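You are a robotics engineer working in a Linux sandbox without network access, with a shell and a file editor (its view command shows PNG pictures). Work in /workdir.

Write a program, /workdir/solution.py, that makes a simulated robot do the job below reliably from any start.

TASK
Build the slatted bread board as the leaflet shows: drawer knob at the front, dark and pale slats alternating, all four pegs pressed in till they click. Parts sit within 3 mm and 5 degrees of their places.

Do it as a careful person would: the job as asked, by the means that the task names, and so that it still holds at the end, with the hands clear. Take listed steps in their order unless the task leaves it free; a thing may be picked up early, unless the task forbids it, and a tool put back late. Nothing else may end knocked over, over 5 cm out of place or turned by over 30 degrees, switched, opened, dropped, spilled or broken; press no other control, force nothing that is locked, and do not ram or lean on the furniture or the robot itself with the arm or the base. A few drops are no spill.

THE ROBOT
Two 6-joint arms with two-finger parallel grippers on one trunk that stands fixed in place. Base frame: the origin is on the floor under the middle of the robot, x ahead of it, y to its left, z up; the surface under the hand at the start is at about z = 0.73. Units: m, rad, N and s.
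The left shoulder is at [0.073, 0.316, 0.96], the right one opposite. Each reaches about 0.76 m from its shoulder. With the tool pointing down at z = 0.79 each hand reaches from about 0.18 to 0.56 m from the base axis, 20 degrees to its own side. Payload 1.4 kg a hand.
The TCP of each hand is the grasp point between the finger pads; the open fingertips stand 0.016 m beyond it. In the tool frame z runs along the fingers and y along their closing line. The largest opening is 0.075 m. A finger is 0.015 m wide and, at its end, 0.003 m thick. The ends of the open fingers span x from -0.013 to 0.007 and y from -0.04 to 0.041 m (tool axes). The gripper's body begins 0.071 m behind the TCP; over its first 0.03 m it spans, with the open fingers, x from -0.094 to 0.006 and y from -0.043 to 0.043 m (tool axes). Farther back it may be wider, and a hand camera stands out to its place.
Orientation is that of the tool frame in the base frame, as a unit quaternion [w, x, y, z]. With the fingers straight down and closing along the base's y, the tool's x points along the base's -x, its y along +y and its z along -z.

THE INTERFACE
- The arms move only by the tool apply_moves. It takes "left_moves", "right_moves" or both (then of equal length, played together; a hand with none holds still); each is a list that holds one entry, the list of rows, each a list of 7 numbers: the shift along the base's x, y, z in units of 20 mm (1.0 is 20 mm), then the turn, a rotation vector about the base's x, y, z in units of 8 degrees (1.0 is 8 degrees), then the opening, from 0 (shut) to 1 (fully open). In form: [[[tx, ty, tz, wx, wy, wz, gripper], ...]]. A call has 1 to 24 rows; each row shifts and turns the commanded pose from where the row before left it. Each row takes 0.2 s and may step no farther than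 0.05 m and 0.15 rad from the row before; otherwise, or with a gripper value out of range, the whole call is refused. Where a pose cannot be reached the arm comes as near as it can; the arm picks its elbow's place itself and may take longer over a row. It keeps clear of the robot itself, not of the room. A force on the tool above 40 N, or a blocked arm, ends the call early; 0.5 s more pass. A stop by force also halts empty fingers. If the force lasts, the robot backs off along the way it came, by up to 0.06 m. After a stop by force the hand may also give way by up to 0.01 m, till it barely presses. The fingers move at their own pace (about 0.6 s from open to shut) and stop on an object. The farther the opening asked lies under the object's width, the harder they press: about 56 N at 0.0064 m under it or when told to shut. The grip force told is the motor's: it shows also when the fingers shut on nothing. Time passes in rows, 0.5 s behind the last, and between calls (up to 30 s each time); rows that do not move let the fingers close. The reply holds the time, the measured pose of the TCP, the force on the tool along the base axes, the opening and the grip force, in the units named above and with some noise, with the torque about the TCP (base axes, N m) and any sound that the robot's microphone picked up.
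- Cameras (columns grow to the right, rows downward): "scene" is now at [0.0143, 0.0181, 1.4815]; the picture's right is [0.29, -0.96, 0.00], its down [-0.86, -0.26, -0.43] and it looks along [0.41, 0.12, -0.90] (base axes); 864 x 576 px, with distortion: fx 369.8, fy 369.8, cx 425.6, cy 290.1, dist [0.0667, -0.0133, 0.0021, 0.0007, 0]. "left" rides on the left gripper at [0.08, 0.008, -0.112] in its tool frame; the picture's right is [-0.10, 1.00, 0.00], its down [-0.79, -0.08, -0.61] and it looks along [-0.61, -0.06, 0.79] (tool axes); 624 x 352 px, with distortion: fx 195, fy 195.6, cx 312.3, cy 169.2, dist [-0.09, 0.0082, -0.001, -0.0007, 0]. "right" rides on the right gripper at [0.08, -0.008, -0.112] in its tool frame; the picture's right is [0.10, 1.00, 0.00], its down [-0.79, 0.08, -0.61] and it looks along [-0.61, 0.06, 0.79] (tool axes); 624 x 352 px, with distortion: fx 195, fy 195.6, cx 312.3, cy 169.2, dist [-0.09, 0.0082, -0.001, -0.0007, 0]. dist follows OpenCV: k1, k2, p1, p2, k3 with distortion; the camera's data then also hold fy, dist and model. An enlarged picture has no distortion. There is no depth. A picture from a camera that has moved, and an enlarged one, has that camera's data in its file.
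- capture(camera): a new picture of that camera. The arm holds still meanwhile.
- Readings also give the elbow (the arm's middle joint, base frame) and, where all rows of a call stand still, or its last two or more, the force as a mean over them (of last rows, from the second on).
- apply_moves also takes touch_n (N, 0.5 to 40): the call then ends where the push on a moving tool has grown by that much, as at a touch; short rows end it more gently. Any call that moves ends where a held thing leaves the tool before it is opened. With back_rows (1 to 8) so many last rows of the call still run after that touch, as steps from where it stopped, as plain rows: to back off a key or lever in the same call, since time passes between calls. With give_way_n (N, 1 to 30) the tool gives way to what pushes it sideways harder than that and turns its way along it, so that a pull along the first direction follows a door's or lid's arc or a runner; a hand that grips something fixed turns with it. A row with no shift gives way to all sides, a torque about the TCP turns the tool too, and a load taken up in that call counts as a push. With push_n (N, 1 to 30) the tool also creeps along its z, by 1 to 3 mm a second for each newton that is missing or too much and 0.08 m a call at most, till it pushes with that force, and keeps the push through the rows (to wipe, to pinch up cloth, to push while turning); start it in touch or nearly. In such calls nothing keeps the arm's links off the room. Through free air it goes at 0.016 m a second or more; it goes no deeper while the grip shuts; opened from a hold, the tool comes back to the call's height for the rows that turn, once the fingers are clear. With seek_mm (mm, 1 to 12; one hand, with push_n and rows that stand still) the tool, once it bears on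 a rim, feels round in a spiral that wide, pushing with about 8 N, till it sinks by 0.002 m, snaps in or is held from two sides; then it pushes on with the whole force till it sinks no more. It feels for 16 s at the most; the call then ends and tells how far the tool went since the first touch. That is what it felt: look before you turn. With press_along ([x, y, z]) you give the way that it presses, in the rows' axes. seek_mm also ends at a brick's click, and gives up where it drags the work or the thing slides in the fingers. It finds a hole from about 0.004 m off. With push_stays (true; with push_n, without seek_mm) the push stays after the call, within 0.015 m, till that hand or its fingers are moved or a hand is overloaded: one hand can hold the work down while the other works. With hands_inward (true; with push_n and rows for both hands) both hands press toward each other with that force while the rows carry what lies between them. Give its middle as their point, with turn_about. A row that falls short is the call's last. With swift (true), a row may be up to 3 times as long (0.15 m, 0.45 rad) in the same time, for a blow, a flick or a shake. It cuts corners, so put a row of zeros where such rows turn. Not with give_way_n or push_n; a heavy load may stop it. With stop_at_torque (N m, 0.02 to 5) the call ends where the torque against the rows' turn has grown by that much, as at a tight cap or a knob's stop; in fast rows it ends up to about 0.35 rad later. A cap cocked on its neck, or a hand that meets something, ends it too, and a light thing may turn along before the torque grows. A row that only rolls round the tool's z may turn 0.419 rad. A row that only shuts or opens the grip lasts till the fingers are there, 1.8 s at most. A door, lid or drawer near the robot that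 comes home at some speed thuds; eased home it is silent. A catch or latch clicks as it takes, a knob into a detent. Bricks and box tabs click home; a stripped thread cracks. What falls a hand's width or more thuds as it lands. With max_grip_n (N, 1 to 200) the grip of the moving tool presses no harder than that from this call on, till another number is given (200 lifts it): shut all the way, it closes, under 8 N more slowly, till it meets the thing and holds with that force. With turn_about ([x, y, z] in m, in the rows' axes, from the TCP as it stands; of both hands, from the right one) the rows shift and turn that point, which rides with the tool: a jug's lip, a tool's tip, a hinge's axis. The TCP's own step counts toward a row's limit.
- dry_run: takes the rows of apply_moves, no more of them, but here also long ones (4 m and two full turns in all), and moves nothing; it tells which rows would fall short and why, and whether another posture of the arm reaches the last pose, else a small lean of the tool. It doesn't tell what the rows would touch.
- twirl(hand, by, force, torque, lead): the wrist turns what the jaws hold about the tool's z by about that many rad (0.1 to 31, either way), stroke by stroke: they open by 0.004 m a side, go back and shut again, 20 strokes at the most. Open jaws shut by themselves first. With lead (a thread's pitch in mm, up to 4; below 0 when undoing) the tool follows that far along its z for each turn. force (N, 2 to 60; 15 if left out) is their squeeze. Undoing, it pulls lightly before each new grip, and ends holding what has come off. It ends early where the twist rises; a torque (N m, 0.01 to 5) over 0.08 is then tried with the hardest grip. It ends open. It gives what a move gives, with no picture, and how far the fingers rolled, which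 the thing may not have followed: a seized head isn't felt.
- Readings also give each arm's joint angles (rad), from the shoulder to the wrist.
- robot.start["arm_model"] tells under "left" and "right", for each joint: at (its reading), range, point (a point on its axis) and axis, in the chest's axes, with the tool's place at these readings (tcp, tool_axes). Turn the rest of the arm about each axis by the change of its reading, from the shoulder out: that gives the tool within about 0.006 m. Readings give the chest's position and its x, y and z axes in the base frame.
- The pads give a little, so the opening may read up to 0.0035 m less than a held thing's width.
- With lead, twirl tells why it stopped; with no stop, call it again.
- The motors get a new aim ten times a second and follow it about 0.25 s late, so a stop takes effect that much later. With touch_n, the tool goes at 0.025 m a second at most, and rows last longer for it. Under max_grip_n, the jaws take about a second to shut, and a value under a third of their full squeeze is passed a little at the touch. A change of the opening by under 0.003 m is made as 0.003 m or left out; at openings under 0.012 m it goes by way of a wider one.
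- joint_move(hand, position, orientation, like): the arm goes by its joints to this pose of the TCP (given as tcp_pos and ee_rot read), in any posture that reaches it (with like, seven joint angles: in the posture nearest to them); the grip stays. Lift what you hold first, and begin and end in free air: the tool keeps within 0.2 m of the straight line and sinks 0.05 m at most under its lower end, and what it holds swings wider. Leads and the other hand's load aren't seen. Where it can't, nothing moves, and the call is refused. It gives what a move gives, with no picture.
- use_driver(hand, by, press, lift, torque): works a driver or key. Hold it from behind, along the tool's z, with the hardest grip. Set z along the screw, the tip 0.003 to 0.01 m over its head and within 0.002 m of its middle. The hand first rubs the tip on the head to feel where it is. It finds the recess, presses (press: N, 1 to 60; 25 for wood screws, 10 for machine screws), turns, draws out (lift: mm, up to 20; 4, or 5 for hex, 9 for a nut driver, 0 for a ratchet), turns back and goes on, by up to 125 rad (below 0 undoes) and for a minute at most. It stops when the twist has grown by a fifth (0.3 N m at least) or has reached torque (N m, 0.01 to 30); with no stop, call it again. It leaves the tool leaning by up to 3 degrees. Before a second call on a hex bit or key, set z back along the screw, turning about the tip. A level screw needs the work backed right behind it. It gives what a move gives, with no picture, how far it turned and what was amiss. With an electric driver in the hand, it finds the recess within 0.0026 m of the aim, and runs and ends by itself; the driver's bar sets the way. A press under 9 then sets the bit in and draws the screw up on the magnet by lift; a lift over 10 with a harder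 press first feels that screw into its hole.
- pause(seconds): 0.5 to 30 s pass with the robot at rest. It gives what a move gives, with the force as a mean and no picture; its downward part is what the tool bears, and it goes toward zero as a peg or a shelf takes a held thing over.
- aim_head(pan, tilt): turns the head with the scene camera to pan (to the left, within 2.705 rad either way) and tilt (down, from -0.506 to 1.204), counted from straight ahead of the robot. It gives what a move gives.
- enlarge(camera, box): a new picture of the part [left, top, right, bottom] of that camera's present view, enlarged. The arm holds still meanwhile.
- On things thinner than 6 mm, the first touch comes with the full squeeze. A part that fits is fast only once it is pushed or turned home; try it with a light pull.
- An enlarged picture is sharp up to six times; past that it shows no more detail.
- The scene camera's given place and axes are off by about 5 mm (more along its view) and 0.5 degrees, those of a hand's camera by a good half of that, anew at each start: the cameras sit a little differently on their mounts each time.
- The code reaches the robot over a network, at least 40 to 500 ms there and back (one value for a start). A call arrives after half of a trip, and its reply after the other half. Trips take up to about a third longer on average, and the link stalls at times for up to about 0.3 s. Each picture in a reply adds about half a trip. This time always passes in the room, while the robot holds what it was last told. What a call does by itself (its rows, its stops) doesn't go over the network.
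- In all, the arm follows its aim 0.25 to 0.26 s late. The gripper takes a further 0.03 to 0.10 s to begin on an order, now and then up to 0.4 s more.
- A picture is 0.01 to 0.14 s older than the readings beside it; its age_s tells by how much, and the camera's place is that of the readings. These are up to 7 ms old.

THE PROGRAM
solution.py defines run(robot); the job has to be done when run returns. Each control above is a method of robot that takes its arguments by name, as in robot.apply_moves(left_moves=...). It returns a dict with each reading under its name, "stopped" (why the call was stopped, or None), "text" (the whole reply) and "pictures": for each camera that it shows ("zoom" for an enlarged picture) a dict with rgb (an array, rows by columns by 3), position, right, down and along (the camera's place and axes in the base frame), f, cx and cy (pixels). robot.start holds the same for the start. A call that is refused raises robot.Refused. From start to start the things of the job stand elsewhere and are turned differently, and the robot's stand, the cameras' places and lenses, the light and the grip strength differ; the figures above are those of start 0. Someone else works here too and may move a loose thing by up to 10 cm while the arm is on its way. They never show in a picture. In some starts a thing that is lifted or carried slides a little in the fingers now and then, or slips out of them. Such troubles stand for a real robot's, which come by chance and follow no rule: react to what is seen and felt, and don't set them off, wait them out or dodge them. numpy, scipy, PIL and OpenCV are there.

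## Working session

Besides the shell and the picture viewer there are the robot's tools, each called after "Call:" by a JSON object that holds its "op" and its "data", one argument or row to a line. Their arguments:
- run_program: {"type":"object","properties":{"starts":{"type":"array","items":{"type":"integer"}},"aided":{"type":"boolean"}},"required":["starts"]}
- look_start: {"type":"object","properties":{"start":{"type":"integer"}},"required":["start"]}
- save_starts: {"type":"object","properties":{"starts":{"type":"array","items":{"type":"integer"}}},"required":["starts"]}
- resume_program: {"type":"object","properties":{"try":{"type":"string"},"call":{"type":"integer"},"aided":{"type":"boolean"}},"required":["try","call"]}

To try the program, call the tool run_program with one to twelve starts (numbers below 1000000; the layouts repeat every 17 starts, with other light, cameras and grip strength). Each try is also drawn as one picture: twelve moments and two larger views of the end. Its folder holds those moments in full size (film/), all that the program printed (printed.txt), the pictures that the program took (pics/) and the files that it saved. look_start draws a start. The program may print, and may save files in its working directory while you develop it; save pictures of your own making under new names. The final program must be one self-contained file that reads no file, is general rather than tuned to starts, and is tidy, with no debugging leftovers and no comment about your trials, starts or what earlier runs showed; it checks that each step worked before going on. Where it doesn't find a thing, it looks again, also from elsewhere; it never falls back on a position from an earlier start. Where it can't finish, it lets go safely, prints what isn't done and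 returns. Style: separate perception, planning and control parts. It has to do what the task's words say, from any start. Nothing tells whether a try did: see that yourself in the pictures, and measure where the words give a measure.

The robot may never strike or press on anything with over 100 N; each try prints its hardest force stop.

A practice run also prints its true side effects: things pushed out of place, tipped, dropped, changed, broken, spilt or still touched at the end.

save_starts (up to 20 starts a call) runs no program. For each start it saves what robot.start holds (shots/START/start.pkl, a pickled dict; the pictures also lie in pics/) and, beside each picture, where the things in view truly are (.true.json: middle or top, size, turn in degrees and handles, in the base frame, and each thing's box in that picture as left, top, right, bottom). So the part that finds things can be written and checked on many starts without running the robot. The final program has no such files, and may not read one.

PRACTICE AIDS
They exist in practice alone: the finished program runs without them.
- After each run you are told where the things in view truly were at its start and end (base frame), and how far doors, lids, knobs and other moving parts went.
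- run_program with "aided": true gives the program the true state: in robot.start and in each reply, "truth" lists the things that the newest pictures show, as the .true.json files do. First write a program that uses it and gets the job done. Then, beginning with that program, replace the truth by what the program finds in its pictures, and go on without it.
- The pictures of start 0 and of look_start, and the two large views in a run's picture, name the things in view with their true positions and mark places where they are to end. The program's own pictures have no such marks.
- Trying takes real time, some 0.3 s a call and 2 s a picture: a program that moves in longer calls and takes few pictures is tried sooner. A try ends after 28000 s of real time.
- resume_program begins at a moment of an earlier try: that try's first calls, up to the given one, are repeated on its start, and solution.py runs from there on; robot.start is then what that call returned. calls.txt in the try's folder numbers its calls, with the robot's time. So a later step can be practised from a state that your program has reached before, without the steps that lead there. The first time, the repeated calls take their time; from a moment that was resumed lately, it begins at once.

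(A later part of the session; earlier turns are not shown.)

```bash
cd /workdir && cat src/00_head.py src/10_shapes.py
```

```text
"""Builds the slatted bread board with two arms.

Perception fits edge models of the kit to enlarged pictures, planning picks
reachable and collision-free grasps, control moves the soft arms in closed
loop, and the job at the end ties them together step by step.
"""
import itertools
from collections import namedtuple

import cv2
import numpy as np
from scipy.ndimage import gaussian_filter1d
from scipy.spatial import ConvexHull

MM = 1e-3
DEG = np.pi / 180
TABLE_Z = 0.73
UP = np.array([0.0, 0.0, 1.0])


class Setback(Exception):
    """A step didn't go as planned."""


# ---------------------------------------------------------------------------
# Geometry
# ---------------------------------------------------------------------------

def rotation(vector):
    return cv2.Rodrigues(np.array(vector, float))[0]


def rotvec(R):
    return cv2.Rodrigues(np.ascontiguousarray(R[:3, :3]))[0].ravel()


def unit(v):
    v = np.asarray(v, float)
    return v / np.maximum(np.linalg.norm(v, axis=-1, keepdims=True), 1e-12)


def pose(position=(0, 0, 0), R=None):
    T = np.eye(4)
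    T[:3, 3] = position
    if R is not None:
        T[:3, :3] = R[:3, :3]
    return T


def flat_pose(x, y, z, yaw=0.0):
    return pose((x, y, z), rotation((0, 0, yaw)))


def turn(x=0.0, y=0.0, z=0.0):
    return pose(R=rotation((x, y, z)))


def inverse(T):
    return pose(-T[:3, :3].T @ T[:3, 3], T[:3, :3].T)


def carry(T, points):
    return np.asarray(points, float) @ T[:3, :3].T + T[:3, 3]


def nudge(six):
    return pose(six[:3], rotation(six[3:]))


def offset(A, B):
    """Shift and turn that lead from pose A to pose B, in A's axes."""
    D = inverse(A) @ B
    return np.r_[D[:3, 3], rotvec(D)]


def shifted(T, shift):
    return pose(shift) @ T


def yaw_of(T):
    return np.arctan2(T[1, 0] - T[0, 1], T[0, 0] + T[1, 1])


def angle_between(a, b):
    return np.arccos(np.clip(unit(a) @ unit(b), -1, 1))


def aligning(a, b):
    """The smallest rotation that takes direction a to direction b."""
    axis = np.cross(a, b)
    if np.linalg.norm(axis) < 1e-9:
        axis = np.cross(a, (0.6, 0.8, 0.1))
    return rotation(unit(axis) * angle_between(a, b))


def from_quaternion(q):
    w, v = q[0], np.array(q[1:], float)
    return rotation(unit(v) * 2 * np.arctan2(np.linalg.norm(v), w))


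def spread(shift, angle):
    """Standard deviations of a pose: mm and degrees, one or three of each."""
    return np.r_[np.broadcast_to(shift, 3) * MM, np.broadcast_to(angle, 3) * DEG]


# ---------------------------------------------------------------------------
# Shapes of the kit and of the gripper (mm; z up from the underside)
# ---------------------------------------------------------------------------

COLOURS = {
    "table": (185, 160, 115), "wood": (180, 122, 70), "mat": (108, 130, 158),
    "green": (66, 122, 85), "dark": (78, 52, 46), "pale": (218, 202, 165),
    "red": (172, 42, 38), "hole": (45, 28, 18), "brass": (160, 120, 35),
    "robot": (48, 48, 52), "paper": (215, 213, 210),
}


class Shape:
    """A union of convex solids, with the lines and circles that outline it."""

    def __init__(self):
        self.solids, self.pieces, self.lines, self.rings, self.tubes = [], [], [], [], []
        self.corners, self.blocks = np.zeros((0, 3)), np.zeros((0, 2, 3))

    def hull(self, points, colour):
        points = np.array(points, float) * MM
        planes = np.unique(ConvexHull(points).equations.round(7), axis=0)
        self.solids.append((planes, np.array(COLOURS[colour], float),
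                            points.min(0), points.max(0)))
        self.pieces.append(points)
        self.corners = np.vstack([self.corners, points])
        self.bounds = self.corners.min(0), self.corners.max(0)
        self.blocks = np.vstack([self.blocks, [[points.min(0), points.max(0)]]])
        return self

    def skin(self, step):
        """Points about step apart all over the surface."""
        points = []
        for piece in self.pieces:
            for a, b, c in piece[ConvexHull(piece).simplices]:
                n = int(np.linalg.norm([b - a, c - a, c - b], axis=1).max() / step * 1.5) + 1
                i, j = np.nonzero(np.add.outer(np.arange(n + 1), np.arange(n + 1)) <= n)
                points.append(a + np.outer(i, b - a) / n + np.outer(j, c - a) / n)
        points = np.vstack(points)
        first = np.unique(np.rint(points / step), axis=0, return_index=True)[1]
        return np.vstack([points[first]] + [p for p in self.pieces if len(p) <= 8])

    def box(self, xs, ys, zs, colour, outline=True):
        corners = np.array(list(itertools.product(xs, ys, zs)), float)
        if outline:
            self.lines += [(a * MM, b * MM) for a, b in itertools.combinations(corners, 2)
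                           if (a != b).sum() == 1]
        return self.hull(corners, colour)

    def rod(self, foot, top, radius, colour, bevel=0.0, outline=True):
        foot, top = np.array(foot, float), np.array(top, float)
        axis = unit(top - foot)
        across = aligning(UP, axis)[:, :2]
        angles = np.arange(16) * np.pi / 8
        circle = np.c_[np.cos(angles), np.sin(angles)] @ across.T * 1.01
        levels = [(foot, radius), (top - axis * bevel, radius), (top, radius - bevel)]
        if outline:
            self.rings += [(c * MM, across, r * MM) for c, r in levels[:2]]
            self.tubes.append((foot * MM, (top - axis * bevel) * MM, radius * MM))
        return self.hull(np.vstack([c + circle * r for c, r in levels]), colour)

    def hole(self, x, y, z, radius):
        self.rings.append((np.array([x, y, z]) * MM, np.eye(3)[:, :2], radius * MM))
        return self.rod((x, y, z - 1), (x, y, z + 0.02), radius, "hole", outline=False)


BASE_TOP, RAIL_HEIGHT, KEEPER_HEIGHT, MAT_HEIGHT = 12, 34, 9, 8
RAIL_X, HOLE_Y, BACK_Y = 88, 98, 102
NOTCH_PITCH, NOTCH_WIDTH, NOTCH_DEPTH, NOTCH_END = 26, 12.8, 12, -6.5
PEG_SHAFT, PEG_LENGTH = 50, 62


def base_shape():
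    shape = Shape().box((-100, 100), (-110, 110), (0, BASE_TOP), "wood")
    for sx, sy in itertools.product((-1, 1), repeat=2):
        shape.hole(sx * RAIL_X, sy * HOLE_Y, BASE_TOP, 4.5)
    dowels = list(itertools.product((-RAIL_X, RAIL_X), (-65, 65))) + [(-50, BACK_Y), (50, BACK_Y)]
    for x, y in dowels:
        shape.rod((x, y, BASE_TOP), (x, y, BASE_TOP + 10), 4, "pale", bevel=1)
    return shape


def rail_shape():
    """The notches open toward +x."""
    floor = RAIL_HEIGHT - NOTCH_DEPTH
    shape = Shape().box((-12, 12), (-110, 110), (0, floor), "wood")
    shape.box((-12, NOTCH_END), (-110, 110), (floor, RAIL_HEIGHT), "wood")
    walls = [k * NOTCH_PITCH + s * NOTCH_WIDTH / 2 for k in range(-3, 4) for s in (-1, 1)]
    for ys in np.reshape([-110] + walls + [110], (-1, 2)):
        shape.box((NOTCH_END, 12), ys, (floor, RAIL_HEIGHT), "wood")
    return shape.hole(0, -HOLE_Y, RAIL_HEIGHT, 4.5).hole(0, HOLE_Y, RAIL_HEIGHT, 4.5)


def drawer_shape():
    """The origin is that of the drawer's place on the base; the knob points to -y."""
    shape = Shape().box((-74.5, 74.5), (-115, -110), (0, 34), "green")
    shape.box((-72, 72), (-110, 90), (0, 1.5), "green", outline=False)
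    for xs, ys in (((-74, -72.8), (-110, 92)), ((72.8, 74), (-110, 92)), ((-74, 74), (90.8, 92))):
        shape.box(xs, ys, (1.5, 18), "green", outline=False)
    rim = np.array([(-74, -110, 18), (-74, 92, 18), (74, 92, 18), (74, -110, 18)]) * MM
    shape.lines += list(zip(rim, rim[1:]))
    shape.rod((0, -115, 17), (0, -123, 17), 3.5, "brass", outline=False)
    return shape.rod((0, -123, 17), (0, -131, 17), 8, "brass", bevel=3)


def keeper_shape():
    shape = Shape().box((-12, 12), (-110, 110), (0, KEEPER_HEIGHT), "dark")
    return shape.hole(0, -HOLE_Y, KEEPER_HEIGHT, 4.5).hole(0, HOLE_Y, KEEPER_HEIGHT, 4.5)


def peg_shape():
    """The origin is at the tip."""
    shape = Shape().rod((0, 0, PEG_SHAFT), (0, 0, 0), 4, "red", bevel=1.5)
    return shape.rod((0, 0, PEG_SHAFT), (0, 0, PEG_LENGTH), 8, "red", bevel=1.5)


def holder_shape(with_peg=False):
    shape = peg_shape() if with_peg else Shape()
    return shape.rod((0, 0, 0), (0, 0, 30), 10, "pale").hole(0, 0, 30, 4.5)


def slat_shape(colour):
    return Shape().box((-6, 6), (-94, 94), (0, 12), colour)


SHAPES = {
    "base": base_shape(),
    "rail": rail_shape(),
    "back": Shape().box((-8, 8), (-75.5, 75.5), (0, RAIL_HEIGHT), "wood"),
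    "drawer": drawer_shape(),
    "dark": slat_shape("dark"),
    "pale": slat_shape("pale"),
    "keeper": keeper_shape(),
    "peg": peg_shape(),
    "mat": Shape().box((-165, 165), (-160, 160), (0, MAT_HEIGHT), "mat"),
    "holder": holder_shape(),
    "full holder": holder_shape(with_peg=True),
}


def finger_shape(side):
    """A finger in the tool's axes, with its pad on y = 0."""
    def level(z, far, thick):
        return np.array([(x, side * y, z) for x in (far, 6.5) for y in (0, thick)], float)

    levels = [level(15.5, -5.3, 2.5), level(-11.5, -28.7, 7.6), level(-53, -72, 24.5),
              level(-68, -94, 24.5)]
    shape = Shape()
    for lower, upper in zip(levels, levels[1:]):
        shape.hull(np.vstack([lower, upper]), "robot")
    tip, knee, shin = (points * MM for points in levels[:3])
    shape.lines = [(tip[0], knee[0]), (tip[0], tip[2]), (tip[2], tip[3]), (tip[3], knee[3]),
                   (knee[3], shin[3])]
    return shape


def palm_shape():
    shape = Shape().box((-94, 8), (-45, 45), (-75, -60), "robot", outline=False)
    shape.box((-80, -8), (-55, 55), (-103, -70), "robot", outline=False)
    return shape.rod((-44, 0, -100), (-44, 0, -250), 34, "robot", outline=False)


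FINGERS = {side: finger_shape(side) for side in (-1, 1)}
PALM = palm_shape()
CAMERA_ARM = Shape().box((0, 106), (-22, 22), (-135, -98), "robot")
```

```bash
cd /workdir && cat src/20_fit.py src/25_find.py
```

```text
# ---------------------------------------------------------------------------
# Perception: fitting edge models to pictures
# ---------------------------------------------------------------------------

class Frame:
    """A pose that rides on a parent frame, or on the room if it has none."""

    def __init__(self, local, parent=None):
        self.local, self.parent = local.copy(), parent

    @property
    def T(self):
        return self.local if self.parent is None else self.parent.T @ self.local

    def put(self, T):
        self.local = T.copy() if self.parent is None else inverse(self.parent.T) @ T

    def ride_on(self, parent):
        T = self.T
        self.parent = parent
        self.put(T)

    def chain(self):
        return [self] + (self.parent.chain() if self.parent else [])


PROBE_GRID = np.array(list(itertools.product((0, 0.5, 1), np.linspace(0, 1, 7), (0, 1))))


class Body(Frame):
    """A thing with a shape. Only the edges of a trusted body count in a fit."""

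    def __init__(self, kind, local, parent=None, shape=None, trusted=True):
        super().__init__(local, parent)
        self.kind, self.trusted = kind, trusted
        self.shape = shape or SHAPES[kind]

    @property
    def corners(self):
        return carry(self.T, self.shape.corners)

    @property
    def probes(self):
        """A coarse grid of points through the body."""
        low, high = self.shape.bounds
        return carry(self.T, low + (high - low) * PROBE_GRID)

    @property
    def centre(self):
        return carry(self.T, np.mean(self.shape.bounds, 0))


def camera_pose(picture):
    u, _, vt = np.linalg.svd(np.c_[picture["right"], picture["down"], picture["along"]])
    return pose(picture["position"], u @ vt)


class View:
    """An undistorted picture and the frame of the camera that took it."""

    def __init__(self, picture, frame):
        self.frame, self.rgb = frame, picture["rgb"]
        self.image = cv2.GaussianBlur(self.rgb.astype(np.float32), (0, 0), 0.7)
        self.f = float(picture["f"])
        self.middle = np.array([picture["cx"], picture["cy"]], float)
        self.size = np.array(self.rgb.shape[1::-1])

    def project(self, points):
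        local = carry(inverse(self.frame.T), points)
        depth = local[..., 2]
        return local[..., :2] / np.maximum(depth, 1e-3)[..., None] * self.f + self.middle, depth

    def shows(self, points, margin=3):
        uv, depth = self.project(points)
        return (depth > 0.02) & ((uv > margin) & (uv < self.size - 1 - margin)).all(-1)

    def rays(self, uv):
        """Directions through pixels, scaled to unit depth."""
        return np.c_[(uv - self.middle) / self.f, np.ones(len(uv))] @ self.frame.T[:3, :3].T

    def sample(self, uv):
        uv = uv.astype(np.float32)
        return cv2.remap(self.image, uv[..., 0], uv[..., 1], cv2.INTER_LINEAR,
                         borderMode=cv2.BORDER_REPLICATE)


def cast(origin, rays, bodies):
    """Depth, shaded colour and body number (-1: table) that each ray meets first."""
    depth = np.where(rays[:, 2] < -1e-3, (TABLE_Z - origin[2]) / np.minimum(rays[:, 2], -1e-3), 9.0)
    colour = np.tile(np.array(COLOURS["table"], float), (len(rays), 1))
    owner = np.full(len(rays), -1)
    for number, body in enumerate(bodies):
        T = body.T
        start, local = (origin - T[:3, 3]) @ T[:3, :3], rays @ T[:3, :3]
        reciprocal = 1 / np.where(np.abs(local) < 1e-9, 1e-9, local)

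        def through(low, high, among):
            a, b = (low - start) * reciprocal[among], (high - start) * reciprocal[among]
            enter, leave = np.minimum(a, b).max(1), np.maximum(a, b).min(1)
            return among[(enter <= leave) & (leave > 0) & (enter < depth[among])]

        near = through(*body.shape.bounds, np.arange(len(rays)))
        for planes, albedo, low, high in body.shape.solids if len(near) else ():
            some = through(low, high, near)
            if not len(some):
                continue
            slope = local[some] @ planes[:, :3].T
            slope[np.abs(slope) < 1e-9] = 1e-9
            t = -(planes[:, :3] @ start + planes[:, 3]) / slope
            entries = np.where(slope < 0, t, -np.inf)
            enter, leave = entries.max(1), np.where(slope > 0, t, np.inf).min(1)
            hit = (enter <= leave) & (enter > 0) & (enter < depth[some])
            rise = planes[entries.argmax(1)[hit], :3] @ T[2, :3]
            some = some[hit]
            depth[some], owner[some] = enter[hit], number
            colour[some] = albedo * (0.62 + 0.38 * rise)[:, None]
    return depth, colour, owner


def outline_points(view, body, gap):
    """Points about gap pixels apart on all edges of a body, with tangents, in its frame."""
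    shape, to_camera = body.shape, inverse(view.frame.T) @ body.T
    eye = inverse(to_camera)[:3, 3]
    lines = list(shape.lines)
    for foot, top, radius in shape.tubes:
        axis = unit(top - foot)
        toward = (eye - foot) - axis * ((eye - foot) @ axis)
        sine = radius / max(np.linalg.norm(toward), 1e-6)
        for side in (-1, 1) if sine < 0.9 else ():
            out = unit(toward) * sine + side * np.sqrt(1 - sine ** 2) * np.cross(axis, unit(toward))
            lines.append((foot + out * radius, top + out * radius))
    points, tangents = [], []
    if lines:
        ends = np.array(lines)
        seen = carry(to_camera, ends)
        scale = view.f / np.maximum(seen[..., 2].mean(1), 0.08)
        along = ends[:, 1] - ends[:, 0]
        counts = np.clip(np.linalg.norm(along, axis=1) * scale / gap, 1, 60).astype(int)
        line = np.repeat(np.arange(len(lines)), counts)
        part = (np.concatenate([np.arange(n) for n in counts]) + 0.5) / counts[line]
        points.append(ends[line, 0] + part[:, None] * along[line])
        tangents.append(unit(along)[line])
    for centre, across, radius in shape.rings:
        size = radius * view.f / max(carry(to_camera, centre)[2], 0.05)
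        if size > 2.5:
            count = int(np.clip(9 * size / gap, 8, 28))
            a = np.arange(count) * 2 * np.pi / count
            points.append(centre + radius * np.c_[np.cos(a), np.sin(a)] @ across.T)
            tangents.append(np.c_[-np.sin(a), np.cos(a)] @ across.T)
    if not points:
        return np.zeros((0, 3)), np.zeros((0, 3))
    return np.vstack(points), np.vstack(tangents)


CONTRAST = np.array([[0.33, 0.34, 0.33], [1.1, 0.0, -1.1], [-0.8, 1.6, -0.8]])


class Edges:
    """The model edges that a view should show, and how strong an edge the
    picture has at each distance up to reach pixels from them."""

    def __init__(self, view, bodies, measured, reach, gap):
        self.view, self.reach, self.bodies = view, reach, bodies
        local, world, ahead, owner = [], [], [], []
        for body in measured:
            points, tangents = outline_points(view, body, gap)
            local.append(points)
            world.append(carry(body.T, points))
            ahead.append(carry(body.T, points + 1e-4 * tangents))
            owner.append(np.full(len(points), bodies.index(body)))
        local, world, ahead, owner = (np.concatenate(x) for x in (local, world, ahead, owner))
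        uv, depth = view.project(world)
        along = view.project(ahead)[0] - uv
        steep = np.linalg.norm(along, axis=1) < 0.25e-4 * view.f / np.maximum(depth, 1e-3)
        keep = view.shows(world) & ~steep
        local, owner, uv, depth = local[keep], owner[keep], uv[keep], depth[keep]
        normal = unit(along[keep]) @ np.array([[0.0, 1.0], [-1.0, 0.0]])

        sides = np.vstack([uv + k * normal for k in (-2.2, -0.5, 0.5, 2.2)])
        met, colour, met_owner = cast(view.frame.T[:3, 3], view.rays(sides), bodies)
        met, met_owner = met.reshape(4, -1), met_owner.reshape(4, -1)
        shade = np.log(colour + 12).reshape(4, -1, 3) @ CONTRAST.T
        step, wide_step = shade[2] - shade[1], shade[3] - shade[0]
        slack = 0.7 * MM + 3 * depth / view.f
        on_it = ((met_owner[1:3] == owner) & (np.abs(met[1:3] - depth) < 3 * slack)).any(0)
        hiding = np.array([b.kind == "robot" for b in bodies] + [False])[met_owner].any(0)
        keep = (on_it & (met[1:3].min(0) > depth - 3 * slack) & ~hiding
                & (np.linalg.norm(step, axis=1) > 0.1)
                & (np.linalg.norm(wide_step - step, axis=1) < 0.6 * np.linalg.norm(step, axis=1)))
        self.local, self.owner, self.uv = local[keep], owner[keep], uv[keep]
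        self.normal, self.depth = normal[keep], depth[keep]
        self.noise = np.hypot(0.5, 0.2 * MM * view.f / self.depth)
        self.strength = self._profiles(step[keep])

    def _profiles(self, step):
        if not len(step):
            return np.zeros((0, 2 * self.reach + 1))
        distances = np.arange(-self.reach - 3, self.reach + 4)
        rgb = self.view.sample(self.uv[:, None] + distances[:, None] * self.normal[:, None])
        change = np.gradient(rgb, axis=1) / (gaussian_filter1d(rgb, 4, axis=1) + 12) @ CONTRAST.T
        wanted = unit(step * (0.7, 1, 1))
        agreeing = np.einsum("ntc,nc->nt", change, wanted)
        purity = agreeing / (np.linalg.norm(change, axis=2) + 1e-6)
        size = np.minimum(np.linalg.norm(step, axis=1), 0.8)[:, None]
        strength = np.maximum(agreeing, 0) * np.clip(purity / 0.6, 0, 1) / (0.2 * size)
        return strength[:, 3:-3]

    def peaks(self, count=4):
        """Distances and weights of the strongest edges across each model point."""
        s = self.strength
        before, here, after = s[:, :-2], s[:, 1:-1], s[:, 2:]
        height = np.where((here > before) & (here >= after) & (here > 0.15), here, 0)
        best = np.argsort(-height, axis=1)[:, :count]
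        before, here, after, height = (np.take_along_axis(x, best, 1)
                                       for x in (before, here, after, height))
        fine = 0.5 * (after - before) / np.maximum(2 * here - before - after, 1e-6)
        return best + 1 - self.reach + np.clip(fine, -0.5, 0.5), np.tanh(1.5 * height)

    def linearise(self, frames):
        """How far the points have moved across their edges, and the derivative by the frames."""
        poses = np.array([b.T for b in self.bodies])[self.owner]
        world = np.einsum("nij,nj->ni", poses[:, :3, :3], self.local) + poses[:, :3, 3]
        uv, depth = self.view.project(world)
        moved = ((uv - self.uv) * self.normal).sum(1)
        slope = np.c_[self.normal * self.view.f, -((uv - self.view.middle) * self.normal).sum(1)]
        slope = (slope / np.maximum(depth, 0.02)[:, None]) @ self.view.frame.T[:3, :3].T
        jacobian = np.zeros((len(world), 6 * len(frames)))
        for k, frame in enumerate(frames):
            sign = np.array([frame in b.chain() for b in self.bodies], float)[self.owner]
            sign -= frame in self.view.frame.chain()
            some = np.flatnonzero(sign)
            T, pull = frame.T, slope[some] * sign[some, None]
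            jacobian[some, 6 * k:6 * k + 3] = pull @ T[:3, :3]
            jacobian[some, 6 * k + 3:6 * k + 6] = np.cross(world[some] - T[:3, 3], pull) @ T[:3, :3]
        return moved, jacobian


class Fit:
    """Moves the free frames till the bodies' edges lie on those of the pictures.

    free maps each frame to the spread of its present pose, which is its prior.
    """

    def __init__(self, views, bodies, free, measured=None):
        self.views, self.bodies, self.frames = views, list(bodies), list(free)
        self.measured = list(measured or [b for b in bodies if b.trusted])
        self.priors = [f.local.copy() for f in self.frames]
        self.sigma = np.concatenate([free[f] for f in self.frames] or [[]])
        self.covariance = np.diag(self.sigma ** 2)
        self.edges = []

    def measure(self, reach, gap):
        """reach is the search distance in metres at the depth of the measured bodies."""
        self.edges = []
        for view in self.views:
            shown = [b for b in self.measured if view.shows(b.probes).any()]
            if shown:
                depth = max(np.median([view.project(b.centre)[1] for b in shown]), 0.1)
                pixels = int(np.clip(reach * view.f / depth, 5, 70))
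                self.edges.append(Edges(view, self.bodies, shown, pixels, gap))

    def apply(self, change):
        for frame, six in zip(self.frames, change.reshape(-1, 6)):
            frame.local = frame.local @ nudge(six)

    def strayed(self):
        return np.concatenate([offset(p, f.local) for p, f in zip(self.priors, self.frames)])

    def undo(self):
        for frame, prior in zip(self.frames, self.priors):
            frame.local = prior.copy()

    def search(self, reach, tries=1500):
        """Tries poses drawn from the priors, narrowing down on the best."""
        self.measure(reach, 16)
        random = np.random.default_rng(0)
        jacobians = [e.linearise(self.frames)[1].astype(np.float32) for e in self.edges]
        start = self.strayed()
        draws = random.normal(size=(tries, len(self.sigma))) * self.sigma - start
        draws[0] = 0
        for blur in (0.12, 0.07, 0.04, 0.02):
            score = -0.5 * (((draws + start) / self.sigma) ** 2).sum(1)
            for e, jacobian in zip(self.edges, jacobians):
                width = max(blur * e.reach, 1.0)
                soft = gaussian_filter1d(np.tanh(1.5 * e.strength), width, axis=1, mode="constant")
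                soft = np.pad(np.tanh(soft * (0.6 + 0.8 * width)), ((0, 0), (1, 1)))
                at = np.rint(jacobian @ draws.T.astype(np.float32)).astype(int) + e.reach + 1
                score += np.take_along_axis(soft, np.clip(at, 0, 2 * e.reach + 2), 1).sum(0)
            best = draws[np.argsort(-score)[:tries // 40]]
            parents = best[random.integers(len(best), size=(3, tries))]
            draws = (parents[0] + 0.5 * (parents[1] - parents[2])
                     + random.normal(size=draws.shape) * self.sigma * blur)
            draws[:len(best)] = best
        self.apply(best[0])
        return self

    def refine(self, *reaches):
        for reach in reaches:
            self.measure(reach, 7 if reach < 2 * MM else 12)
            peaks = [e.peaks() for e in self.edges]
            for narrowing in (0.6, 0.45, 0.3, 0.2, 0.12, 0.08):
                normal = np.diag(self.sigma ** -2.0)
                pull = -self.strayed() / self.sigma ** 2
                for e, (distance, weight) in zip(self.edges, peaks):
                    moved, jacobian = e.linearise(self.frames)
                    width = np.maximum(narrowing * e.reach, 1.6 * e.noise)[:, None]
                    miss = distance - moved[:, None]
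                    like = weight * np.exp(-0.5 * (miss / width) ** 2)
                    total = like.sum(1)
                    miss = (like * miss).sum(1) / np.maximum(total, 1e-9)
                    weighted = jacobian.T * (total / (total + 0.25) / (2.5 * e.noise) ** 2)
                    normal += weighted @ jacobian
                    pull += weighted @ miss
                self.covariance = np.linalg.inv(normal)
                self.apply(self.covariance @ pull)
        return self

    def support(self, bodies=None):
        """The share of the bodies' visible edge points that the pictures bear out, and their count."""
        wanted = np.array([bodies is None or b in bodies for b in self.bodies])
        good = count = 0
        for e in self.edges:
            distance, weight = e.peaks()
            miss = np.abs(distance - e.linearise([])[0][:, None])
            found = ((miss < 2.2 * e.noise[:, None]) & (weight > 0.3)).any(1)
            good += found[wanted[e.owner]].sum()
            count += wanted[e.owner].sum()
        return good / max(count, 1), int(count)

    def doubt(self, frame):
        k = 6 * self.frames.index(frame)
        return np.sqrt(np.diag(self.covariance)[k:k + 6])


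# ---------------------------------------------------------------------------
# Perception: finding the parts in the scene camera's pictures
# ---------------------------------------------------------------------------

def hues(rgb):
    """Log brightness, red against blue, and green against both."""
    log = np.log(np.asarray(rgb, np.float32) + 8)
    r, g, b = log[..., 0], log[..., 1], log[..., 2]
    return np.stack([(r + g + b) / 3, r - b, g - (r + b) / 2], -1)


def ramp(x, low, high):
    return np.clip((x - low) / (high - low), 0, 1)


def likeness(colour, hue):
    """How like a material each pixel is; hue is taken relative to the mats' hue."""
    light, red, green = np.moveaxis(hue, -1, 0)
    plain = ramp(np.abs(green - 0.03), 0.17, 0.09)
    return {
        "mat": lambda: ramp(red, 0.25, 0.12) * ramp(light, -0.9, -0.55) * plain,
        "wood": lambda: ramp(red, 0.7, 0.88) * ramp(light, -0.9, -0.3) * plain,
        "pale": lambda: ramp(np.abs(red - 0.42), 0.22, 0.1) * ramp(light, 0.05, 0.45) * plain,
        "dark": lambda: (ramp(red, 0.28, 0.42) * ramp(light, -0.05, -0.25)
                         * ramp(np.abs(green + 0.1), 0.15, 0.07)),
        "green": lambda: ramp(green, 0.12, 0.2),
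        "red": lambda: ramp(green, -0.2, -0.3) * ramp(red, 0.7, 0.95),
    }[colour]()


class PlanView:
    """Pictures of one camera, laid flat onto level planes over the table."""

    CELL = 2 * MM

    def __init__(self, views, low, high):
        self.views, self.low = views, np.array(low, float)
        self.eye = views[0].frame.T[:3, 3]
        xs, ys = (np.arange(a, b, self.CELL) for a, b in zip(low, high))
        self.xy = np.stack(np.meshgrid(xs, ys, indexing="ij"), -1)
        hue = self.hue(TABLE_Z)
        lit = hue[hue[..., 0] > 4.3]
        self.mat_hue = np.median(lit[lit[:, 1] < np.percentile(lit[:, 1], 3) + 0.1], axis=0)

    def hue(self, z):
        points = np.dstack([self.xy, np.full(self.xy.shape[:2], z)])
        rgb = np.zeros(points.shape, np.float32)
        for view in self.views:
            rgb = np.where(view.shows(points, 0)[..., None], view.sample(view.project(points)[0]), rgb)
        return hues(rgb)

    def map(self, colour, z, known):
        """Likeness to a colour on the plane at z, without what the known bodies explain."""
        mask = np.zeros(self.xy.shape[:2], np.uint8)
        for body in known:
            for corners in body.shape.pieces:
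                rays = carry(body.T, corners) - self.eye
                flat = self.eye[:2] + rays[:, :2] * (z - self.eye[2]) / np.minimum(rays[:, 2:], -0.05)
                cells = np.rint((flat - self.low) / self.CELL).astype(np.int32)[:, ::-1]
                cv2.fillConvexPoly(mask, cv2.convexHull(cells.copy()), 1)
        free = cv2.dilate(mask, np.ones((3, 3))) == 0
        return (likeness(colour, self.hue(z) - self.mat_hue) * free).astype(np.float32)

    def matches(self, picture, inside, size, yaws, count):
        """The best places (x, y, yaw) of a figure; inside(x, y, margin) draws it in mm."""
        steps = np.arange(-size, size + 1, self.CELL / MM)
        x, y = np.meshgrid(steps, steps, indexing="ij")
        best, best_yaw = np.full(picture.shape, -1.0), np.zeros(picture.shape)
        for yaw in yaws:
            u, v = x * np.cos(yaw) + y * np.sin(yaw), y * np.cos(yaw) - x * np.sin(yaw)
            core, rim = inside(u, v, 0), inside(u, v, 9) & ~inside(u, v, 2)
            kernel = (core / core.sum() - 0.8 * rim / rim.sum()).astype(np.float32)
            score = cv2.filter2D(picture, -1, kernel, borderType=cv2.BORDER_CONSTANT)
            best_yaw[score > best] = yaw
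            best = np.maximum(best, score)
        found = []
        for _ in range(count):
            cell = np.unravel_index(best.argmax(), best.shape)
            if best[cell] < 0.15:
                break
            middle, yaw = self.xy[cell], best_yaw[cell]
            found.append((*middle, yaw))
            dx, dy = np.moveaxis((self.xy - middle) / MM, -1, 0)
            best[inside(dx * np.cos(yaw) + dy * np.sin(yaw),
                        dy * np.cos(yaw) - dx * np.sin(yaw), 3)] = -1
        return found


def rectangle(half_x, half_y, middle_y=0):
    return lambda x, y, m: (np.abs(x) <= half_x + m) & (np.abs(y - middle_y) <= half_y + m)


def disc(radius):
    return lambda x, y, m: np.hypot(x, y) <= radius + m


def peg_figure(x, y, margin):
    """A lying peg, seen about its middle, with the head toward +y."""
    return rectangle(4, 31)(x, y, margin) | rectangle(8, 6, 25)(x, y, margin)


def lying_peg(x, y, z, yaw):
    """The pose of a peg that lies on its head's rim and its tip, given its middle."""
    return (flat_pose(x, y, z + 6.3 * MM, yaw) @ turn(x=-85.3 * DEG)
            @ pose((0, 0, -PEG_LENGTH / 2 * MM)))


Figure = namedtuple("Figure", "colour inside middle height yaws quarters")
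ANY_YAW = range(0, 180, 3)
FIGURES = {
    "mat": Figure("mat", rectangle(165, 160), 0, MAT_HEIGHT, range(-30, 31, 3), (0,)),
    "base": Figure("wood", rectangle(100, 110), 0, BASE_TOP, ANY_YAW, (0, 1, 2, 3)),
    "drawer": Figure("green", rectangle(74, 103), -11, 16, ANY_YAW, (0, 2)),
    "rail": Figure("wood", rectangle(12, 110), 0, 28, ANY_YAW, (0, 2)),
    "back": Figure("wood", rectangle(8, 75), 0, 26, ANY_YAW, (0,)),
    "keeper": Figure("dark", rectangle(12, 110), 0, 7, ANY_YAW, (0,)),
    "dark": Figure("dark", rectangle(6, 94), 0, 9, ANY_YAW, (0,)),
    "pale": Figure("pale", rectangle(6, 94), 0, 12, ANY_YAW, (0,)),
    "full holder": Figure("red", disc(9), 0, 54, (0,), (0,)),
    "holder": Figure("pale", disc(10), 0, 28, (0,), (0,)),
    "peg": Figure("red", peg_figure, 0, 6, range(0, 360, 10), (0, 2)),
}
KIT = {"base": 1, "drawer": 1, "rail": 2, "back": 1, "keeper": 2, "dark": 4, "pale": 3, "peg": 4}
RACKED, RACK_Z = ("keeper", "dark", "pale"), TABLE_Z + 16 * MM


def on_rack(body):
    return body.kind in RACKED and abs(body.T[2, 3] - RACK_Z) < 2 * MM


def leeway(body, shift, angle):
    """The spread of a body's pose if it may only slide and turn on what it rests on."""
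    if body.kind == "peg" and abs(body.T[2, 2]) < 0.5:
        return spread((shift, 0.2, shift), (0.3, 3 * angle, 0.01))
    round_one = body.kind in ("peg", "holder", "full holder")
    return spread((shift, shift, 0.05), (0.02, 0.02, 0.01 if round_one else angle))


def footprint_has(body, xy, margin=0.0):
    low, high = body.shape.bounds
    local = (np.asarray(xy)[..., :2] - body.T[:2, 3]) @ body.T[:2, :2]
    return ((local > low[:2] - margin) & (local < high[:2] + margin)).all(-1)


def ground_z(bodies, xy):
    """The height of the table, mat or base at a place."""
    tops = [b.corners[:8, 2].max() for b in bodies
            if b.kind in ("mat", "base") and footprint_has(b, xy)]
    return max(tops + [TABLE_Z])


class Finder:
    """Proposes poses from colour and keeps those that the edges bear out."""

    def __init__(self, plan, bodies):
        self.plan, self.bodies = plan, bodies

    def find(self, kind, count, least=0.55):
        """Adds up to count more bodies of a kind; gives the new ones."""
        if count <= 0:
            return []
        figure = FIGURES[kind]
        explained = [b for b in self.bodies if b.kind not in ("mat", "robot")
                     and (b.kind != "base" or figure.colour == "wood")]
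        plane = TABLE_Z + (figure.height + (0 if kind in ("mat", "base") else MAT_HEIGHT)) * MM
        picture = self.plan.map(figure.colour, plane, explained)
        size = int(np.linalg.norm(np.ptp(SHAPES[kind].corners, axis=0)) / MM / 4) * 2 + 14
        yaws, found = np.array(figure.yaws) * DEG, []
        for x, y, yaw in self.plan.matches(picture, figure.inside, size, yaws, 2 * count + 3):
            trials = [Body(kind, T) for T in self.guesses(kind, plane, x, y, yaw)]
            shares = [self.settle(body) for body in trials]
            best = np.argmax([s + 0.1 * on_rack(b) for s, b in zip(shares, trials)])
            body, share = trials[best], shares[best]
            if 0.3 < share < 0.8 and kind in KIT and kind != "base":
                share = self.try_tilted(body, share)
            if share > least and not self.clashes(body):
                self.bodies.append(body)
                found.append(body)
            if len(found) == count:
                break
        return found

    def guesses(self, kind, plane, x, y, yaw):
        figure, eye = FIGURES[kind], self.plan.eye
        levels = [TABLE_Z if kind in ("mat", "base") else ground_z(self.bodies, (x, y))]
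        if kind in RACKED and abs(levels[0] - TABLE_Z - MAT_HEIGHT * MM) < MM:
            levels.append(RACK_Z)
        for z, quarter in itertools.product(levels, figure.quarters):
            xy = eye[:2] + ((x, y) - eye[:2]) * (z + figure.height * MM - eye[2]) / (plane - eye[2])
            heading = yaw + quarter * np.pi / 2
            yield (lying_peg(*xy, z, heading) if kind == "peg"
                   else flat_pose(*xy, z, heading) @ pose((0, -figure.middle * MM, 0)))

    def fit(self, body, freedom):
        return Fit(self.plan.views, self.bodies + [body], {body: freedom}, [body])

    def settle(self, body):
        """Fits a body from a rough pose; gives the share of its edges that is borne out."""
        fit = self.fit(body, leeway(body, 5, 2)).search(14 * MM, 600)
        share, count = fit.refine(5 * MM, 3 * MM, 1.9 * MM).support()
        return share if count > 15 else 0.0

    def try_tilted(self, body, share):
        """A part may rest with one end on something."""
        fit = self.fit(body, spread(4, (2.5, 2.5, 0.01) if body.kind == "peg" else (2.5, 1.5, 2)))
        tilted = fit.refine(6 * MM, 4 * MM, 3 * MM, 1.9 * MM).support()[0]
        if tilted < share + 0.12:
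            fit.undo()
            return share
        return tilted

    def clashes(self, body):
        """Whether a body's axis runs inside another one, so that it is a double."""
        low, high = body.shape.bounds
        along = np.eye(3)[np.argmax(high - low)] * (high - low).max()
        axis = carry(body.T, (low + high) / 2 + np.linspace(-0.4, 0.4, 9)[:, None] * along)
        for other in self.bodies:
            if other.kind not in ("mat", "base", "robot", "drawer") or other.kind == body.kind:
                local, (a, b) = carry(inverse(other.T), axis), other.shape.bounds
                if ((local > a) & (local < b)).all(1).sum() > 4:
                    return True
        return False

    def count(self, kind):
        return sum(b.kind == kind for b in self.bodies)

    def find_kit(self):
        """Looks for every part that isn't known."""
        for kind in list(KIT)[1:-1]:
            self.find(kind, KIT[kind] - self.count(kind))
        if self.count("peg") < KIT["peg"]:
            self.bodies[:] = [b for b in self.bodies if b.kind != "holder" or self.has_peg(b)]
            for full in self.find("full holder", KIT["peg"] - self.count("peg"), 0.6):
                self.bodies.remove(full)
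                self.bodies += [Body("holder", full.T), Body("peg", full.T)]
            self.find("holder", KIT["peg"] - self.count("holder"))
            self.find("peg", KIT["peg"] - self.count("peg"))

    def has_peg(self, holder):
        return any(b.kind == "peg" and np.linalg.norm(b.T[:3, 3] - holder.T[:3, 3]) < 5 * MM
                   for b in self.bodies)
```

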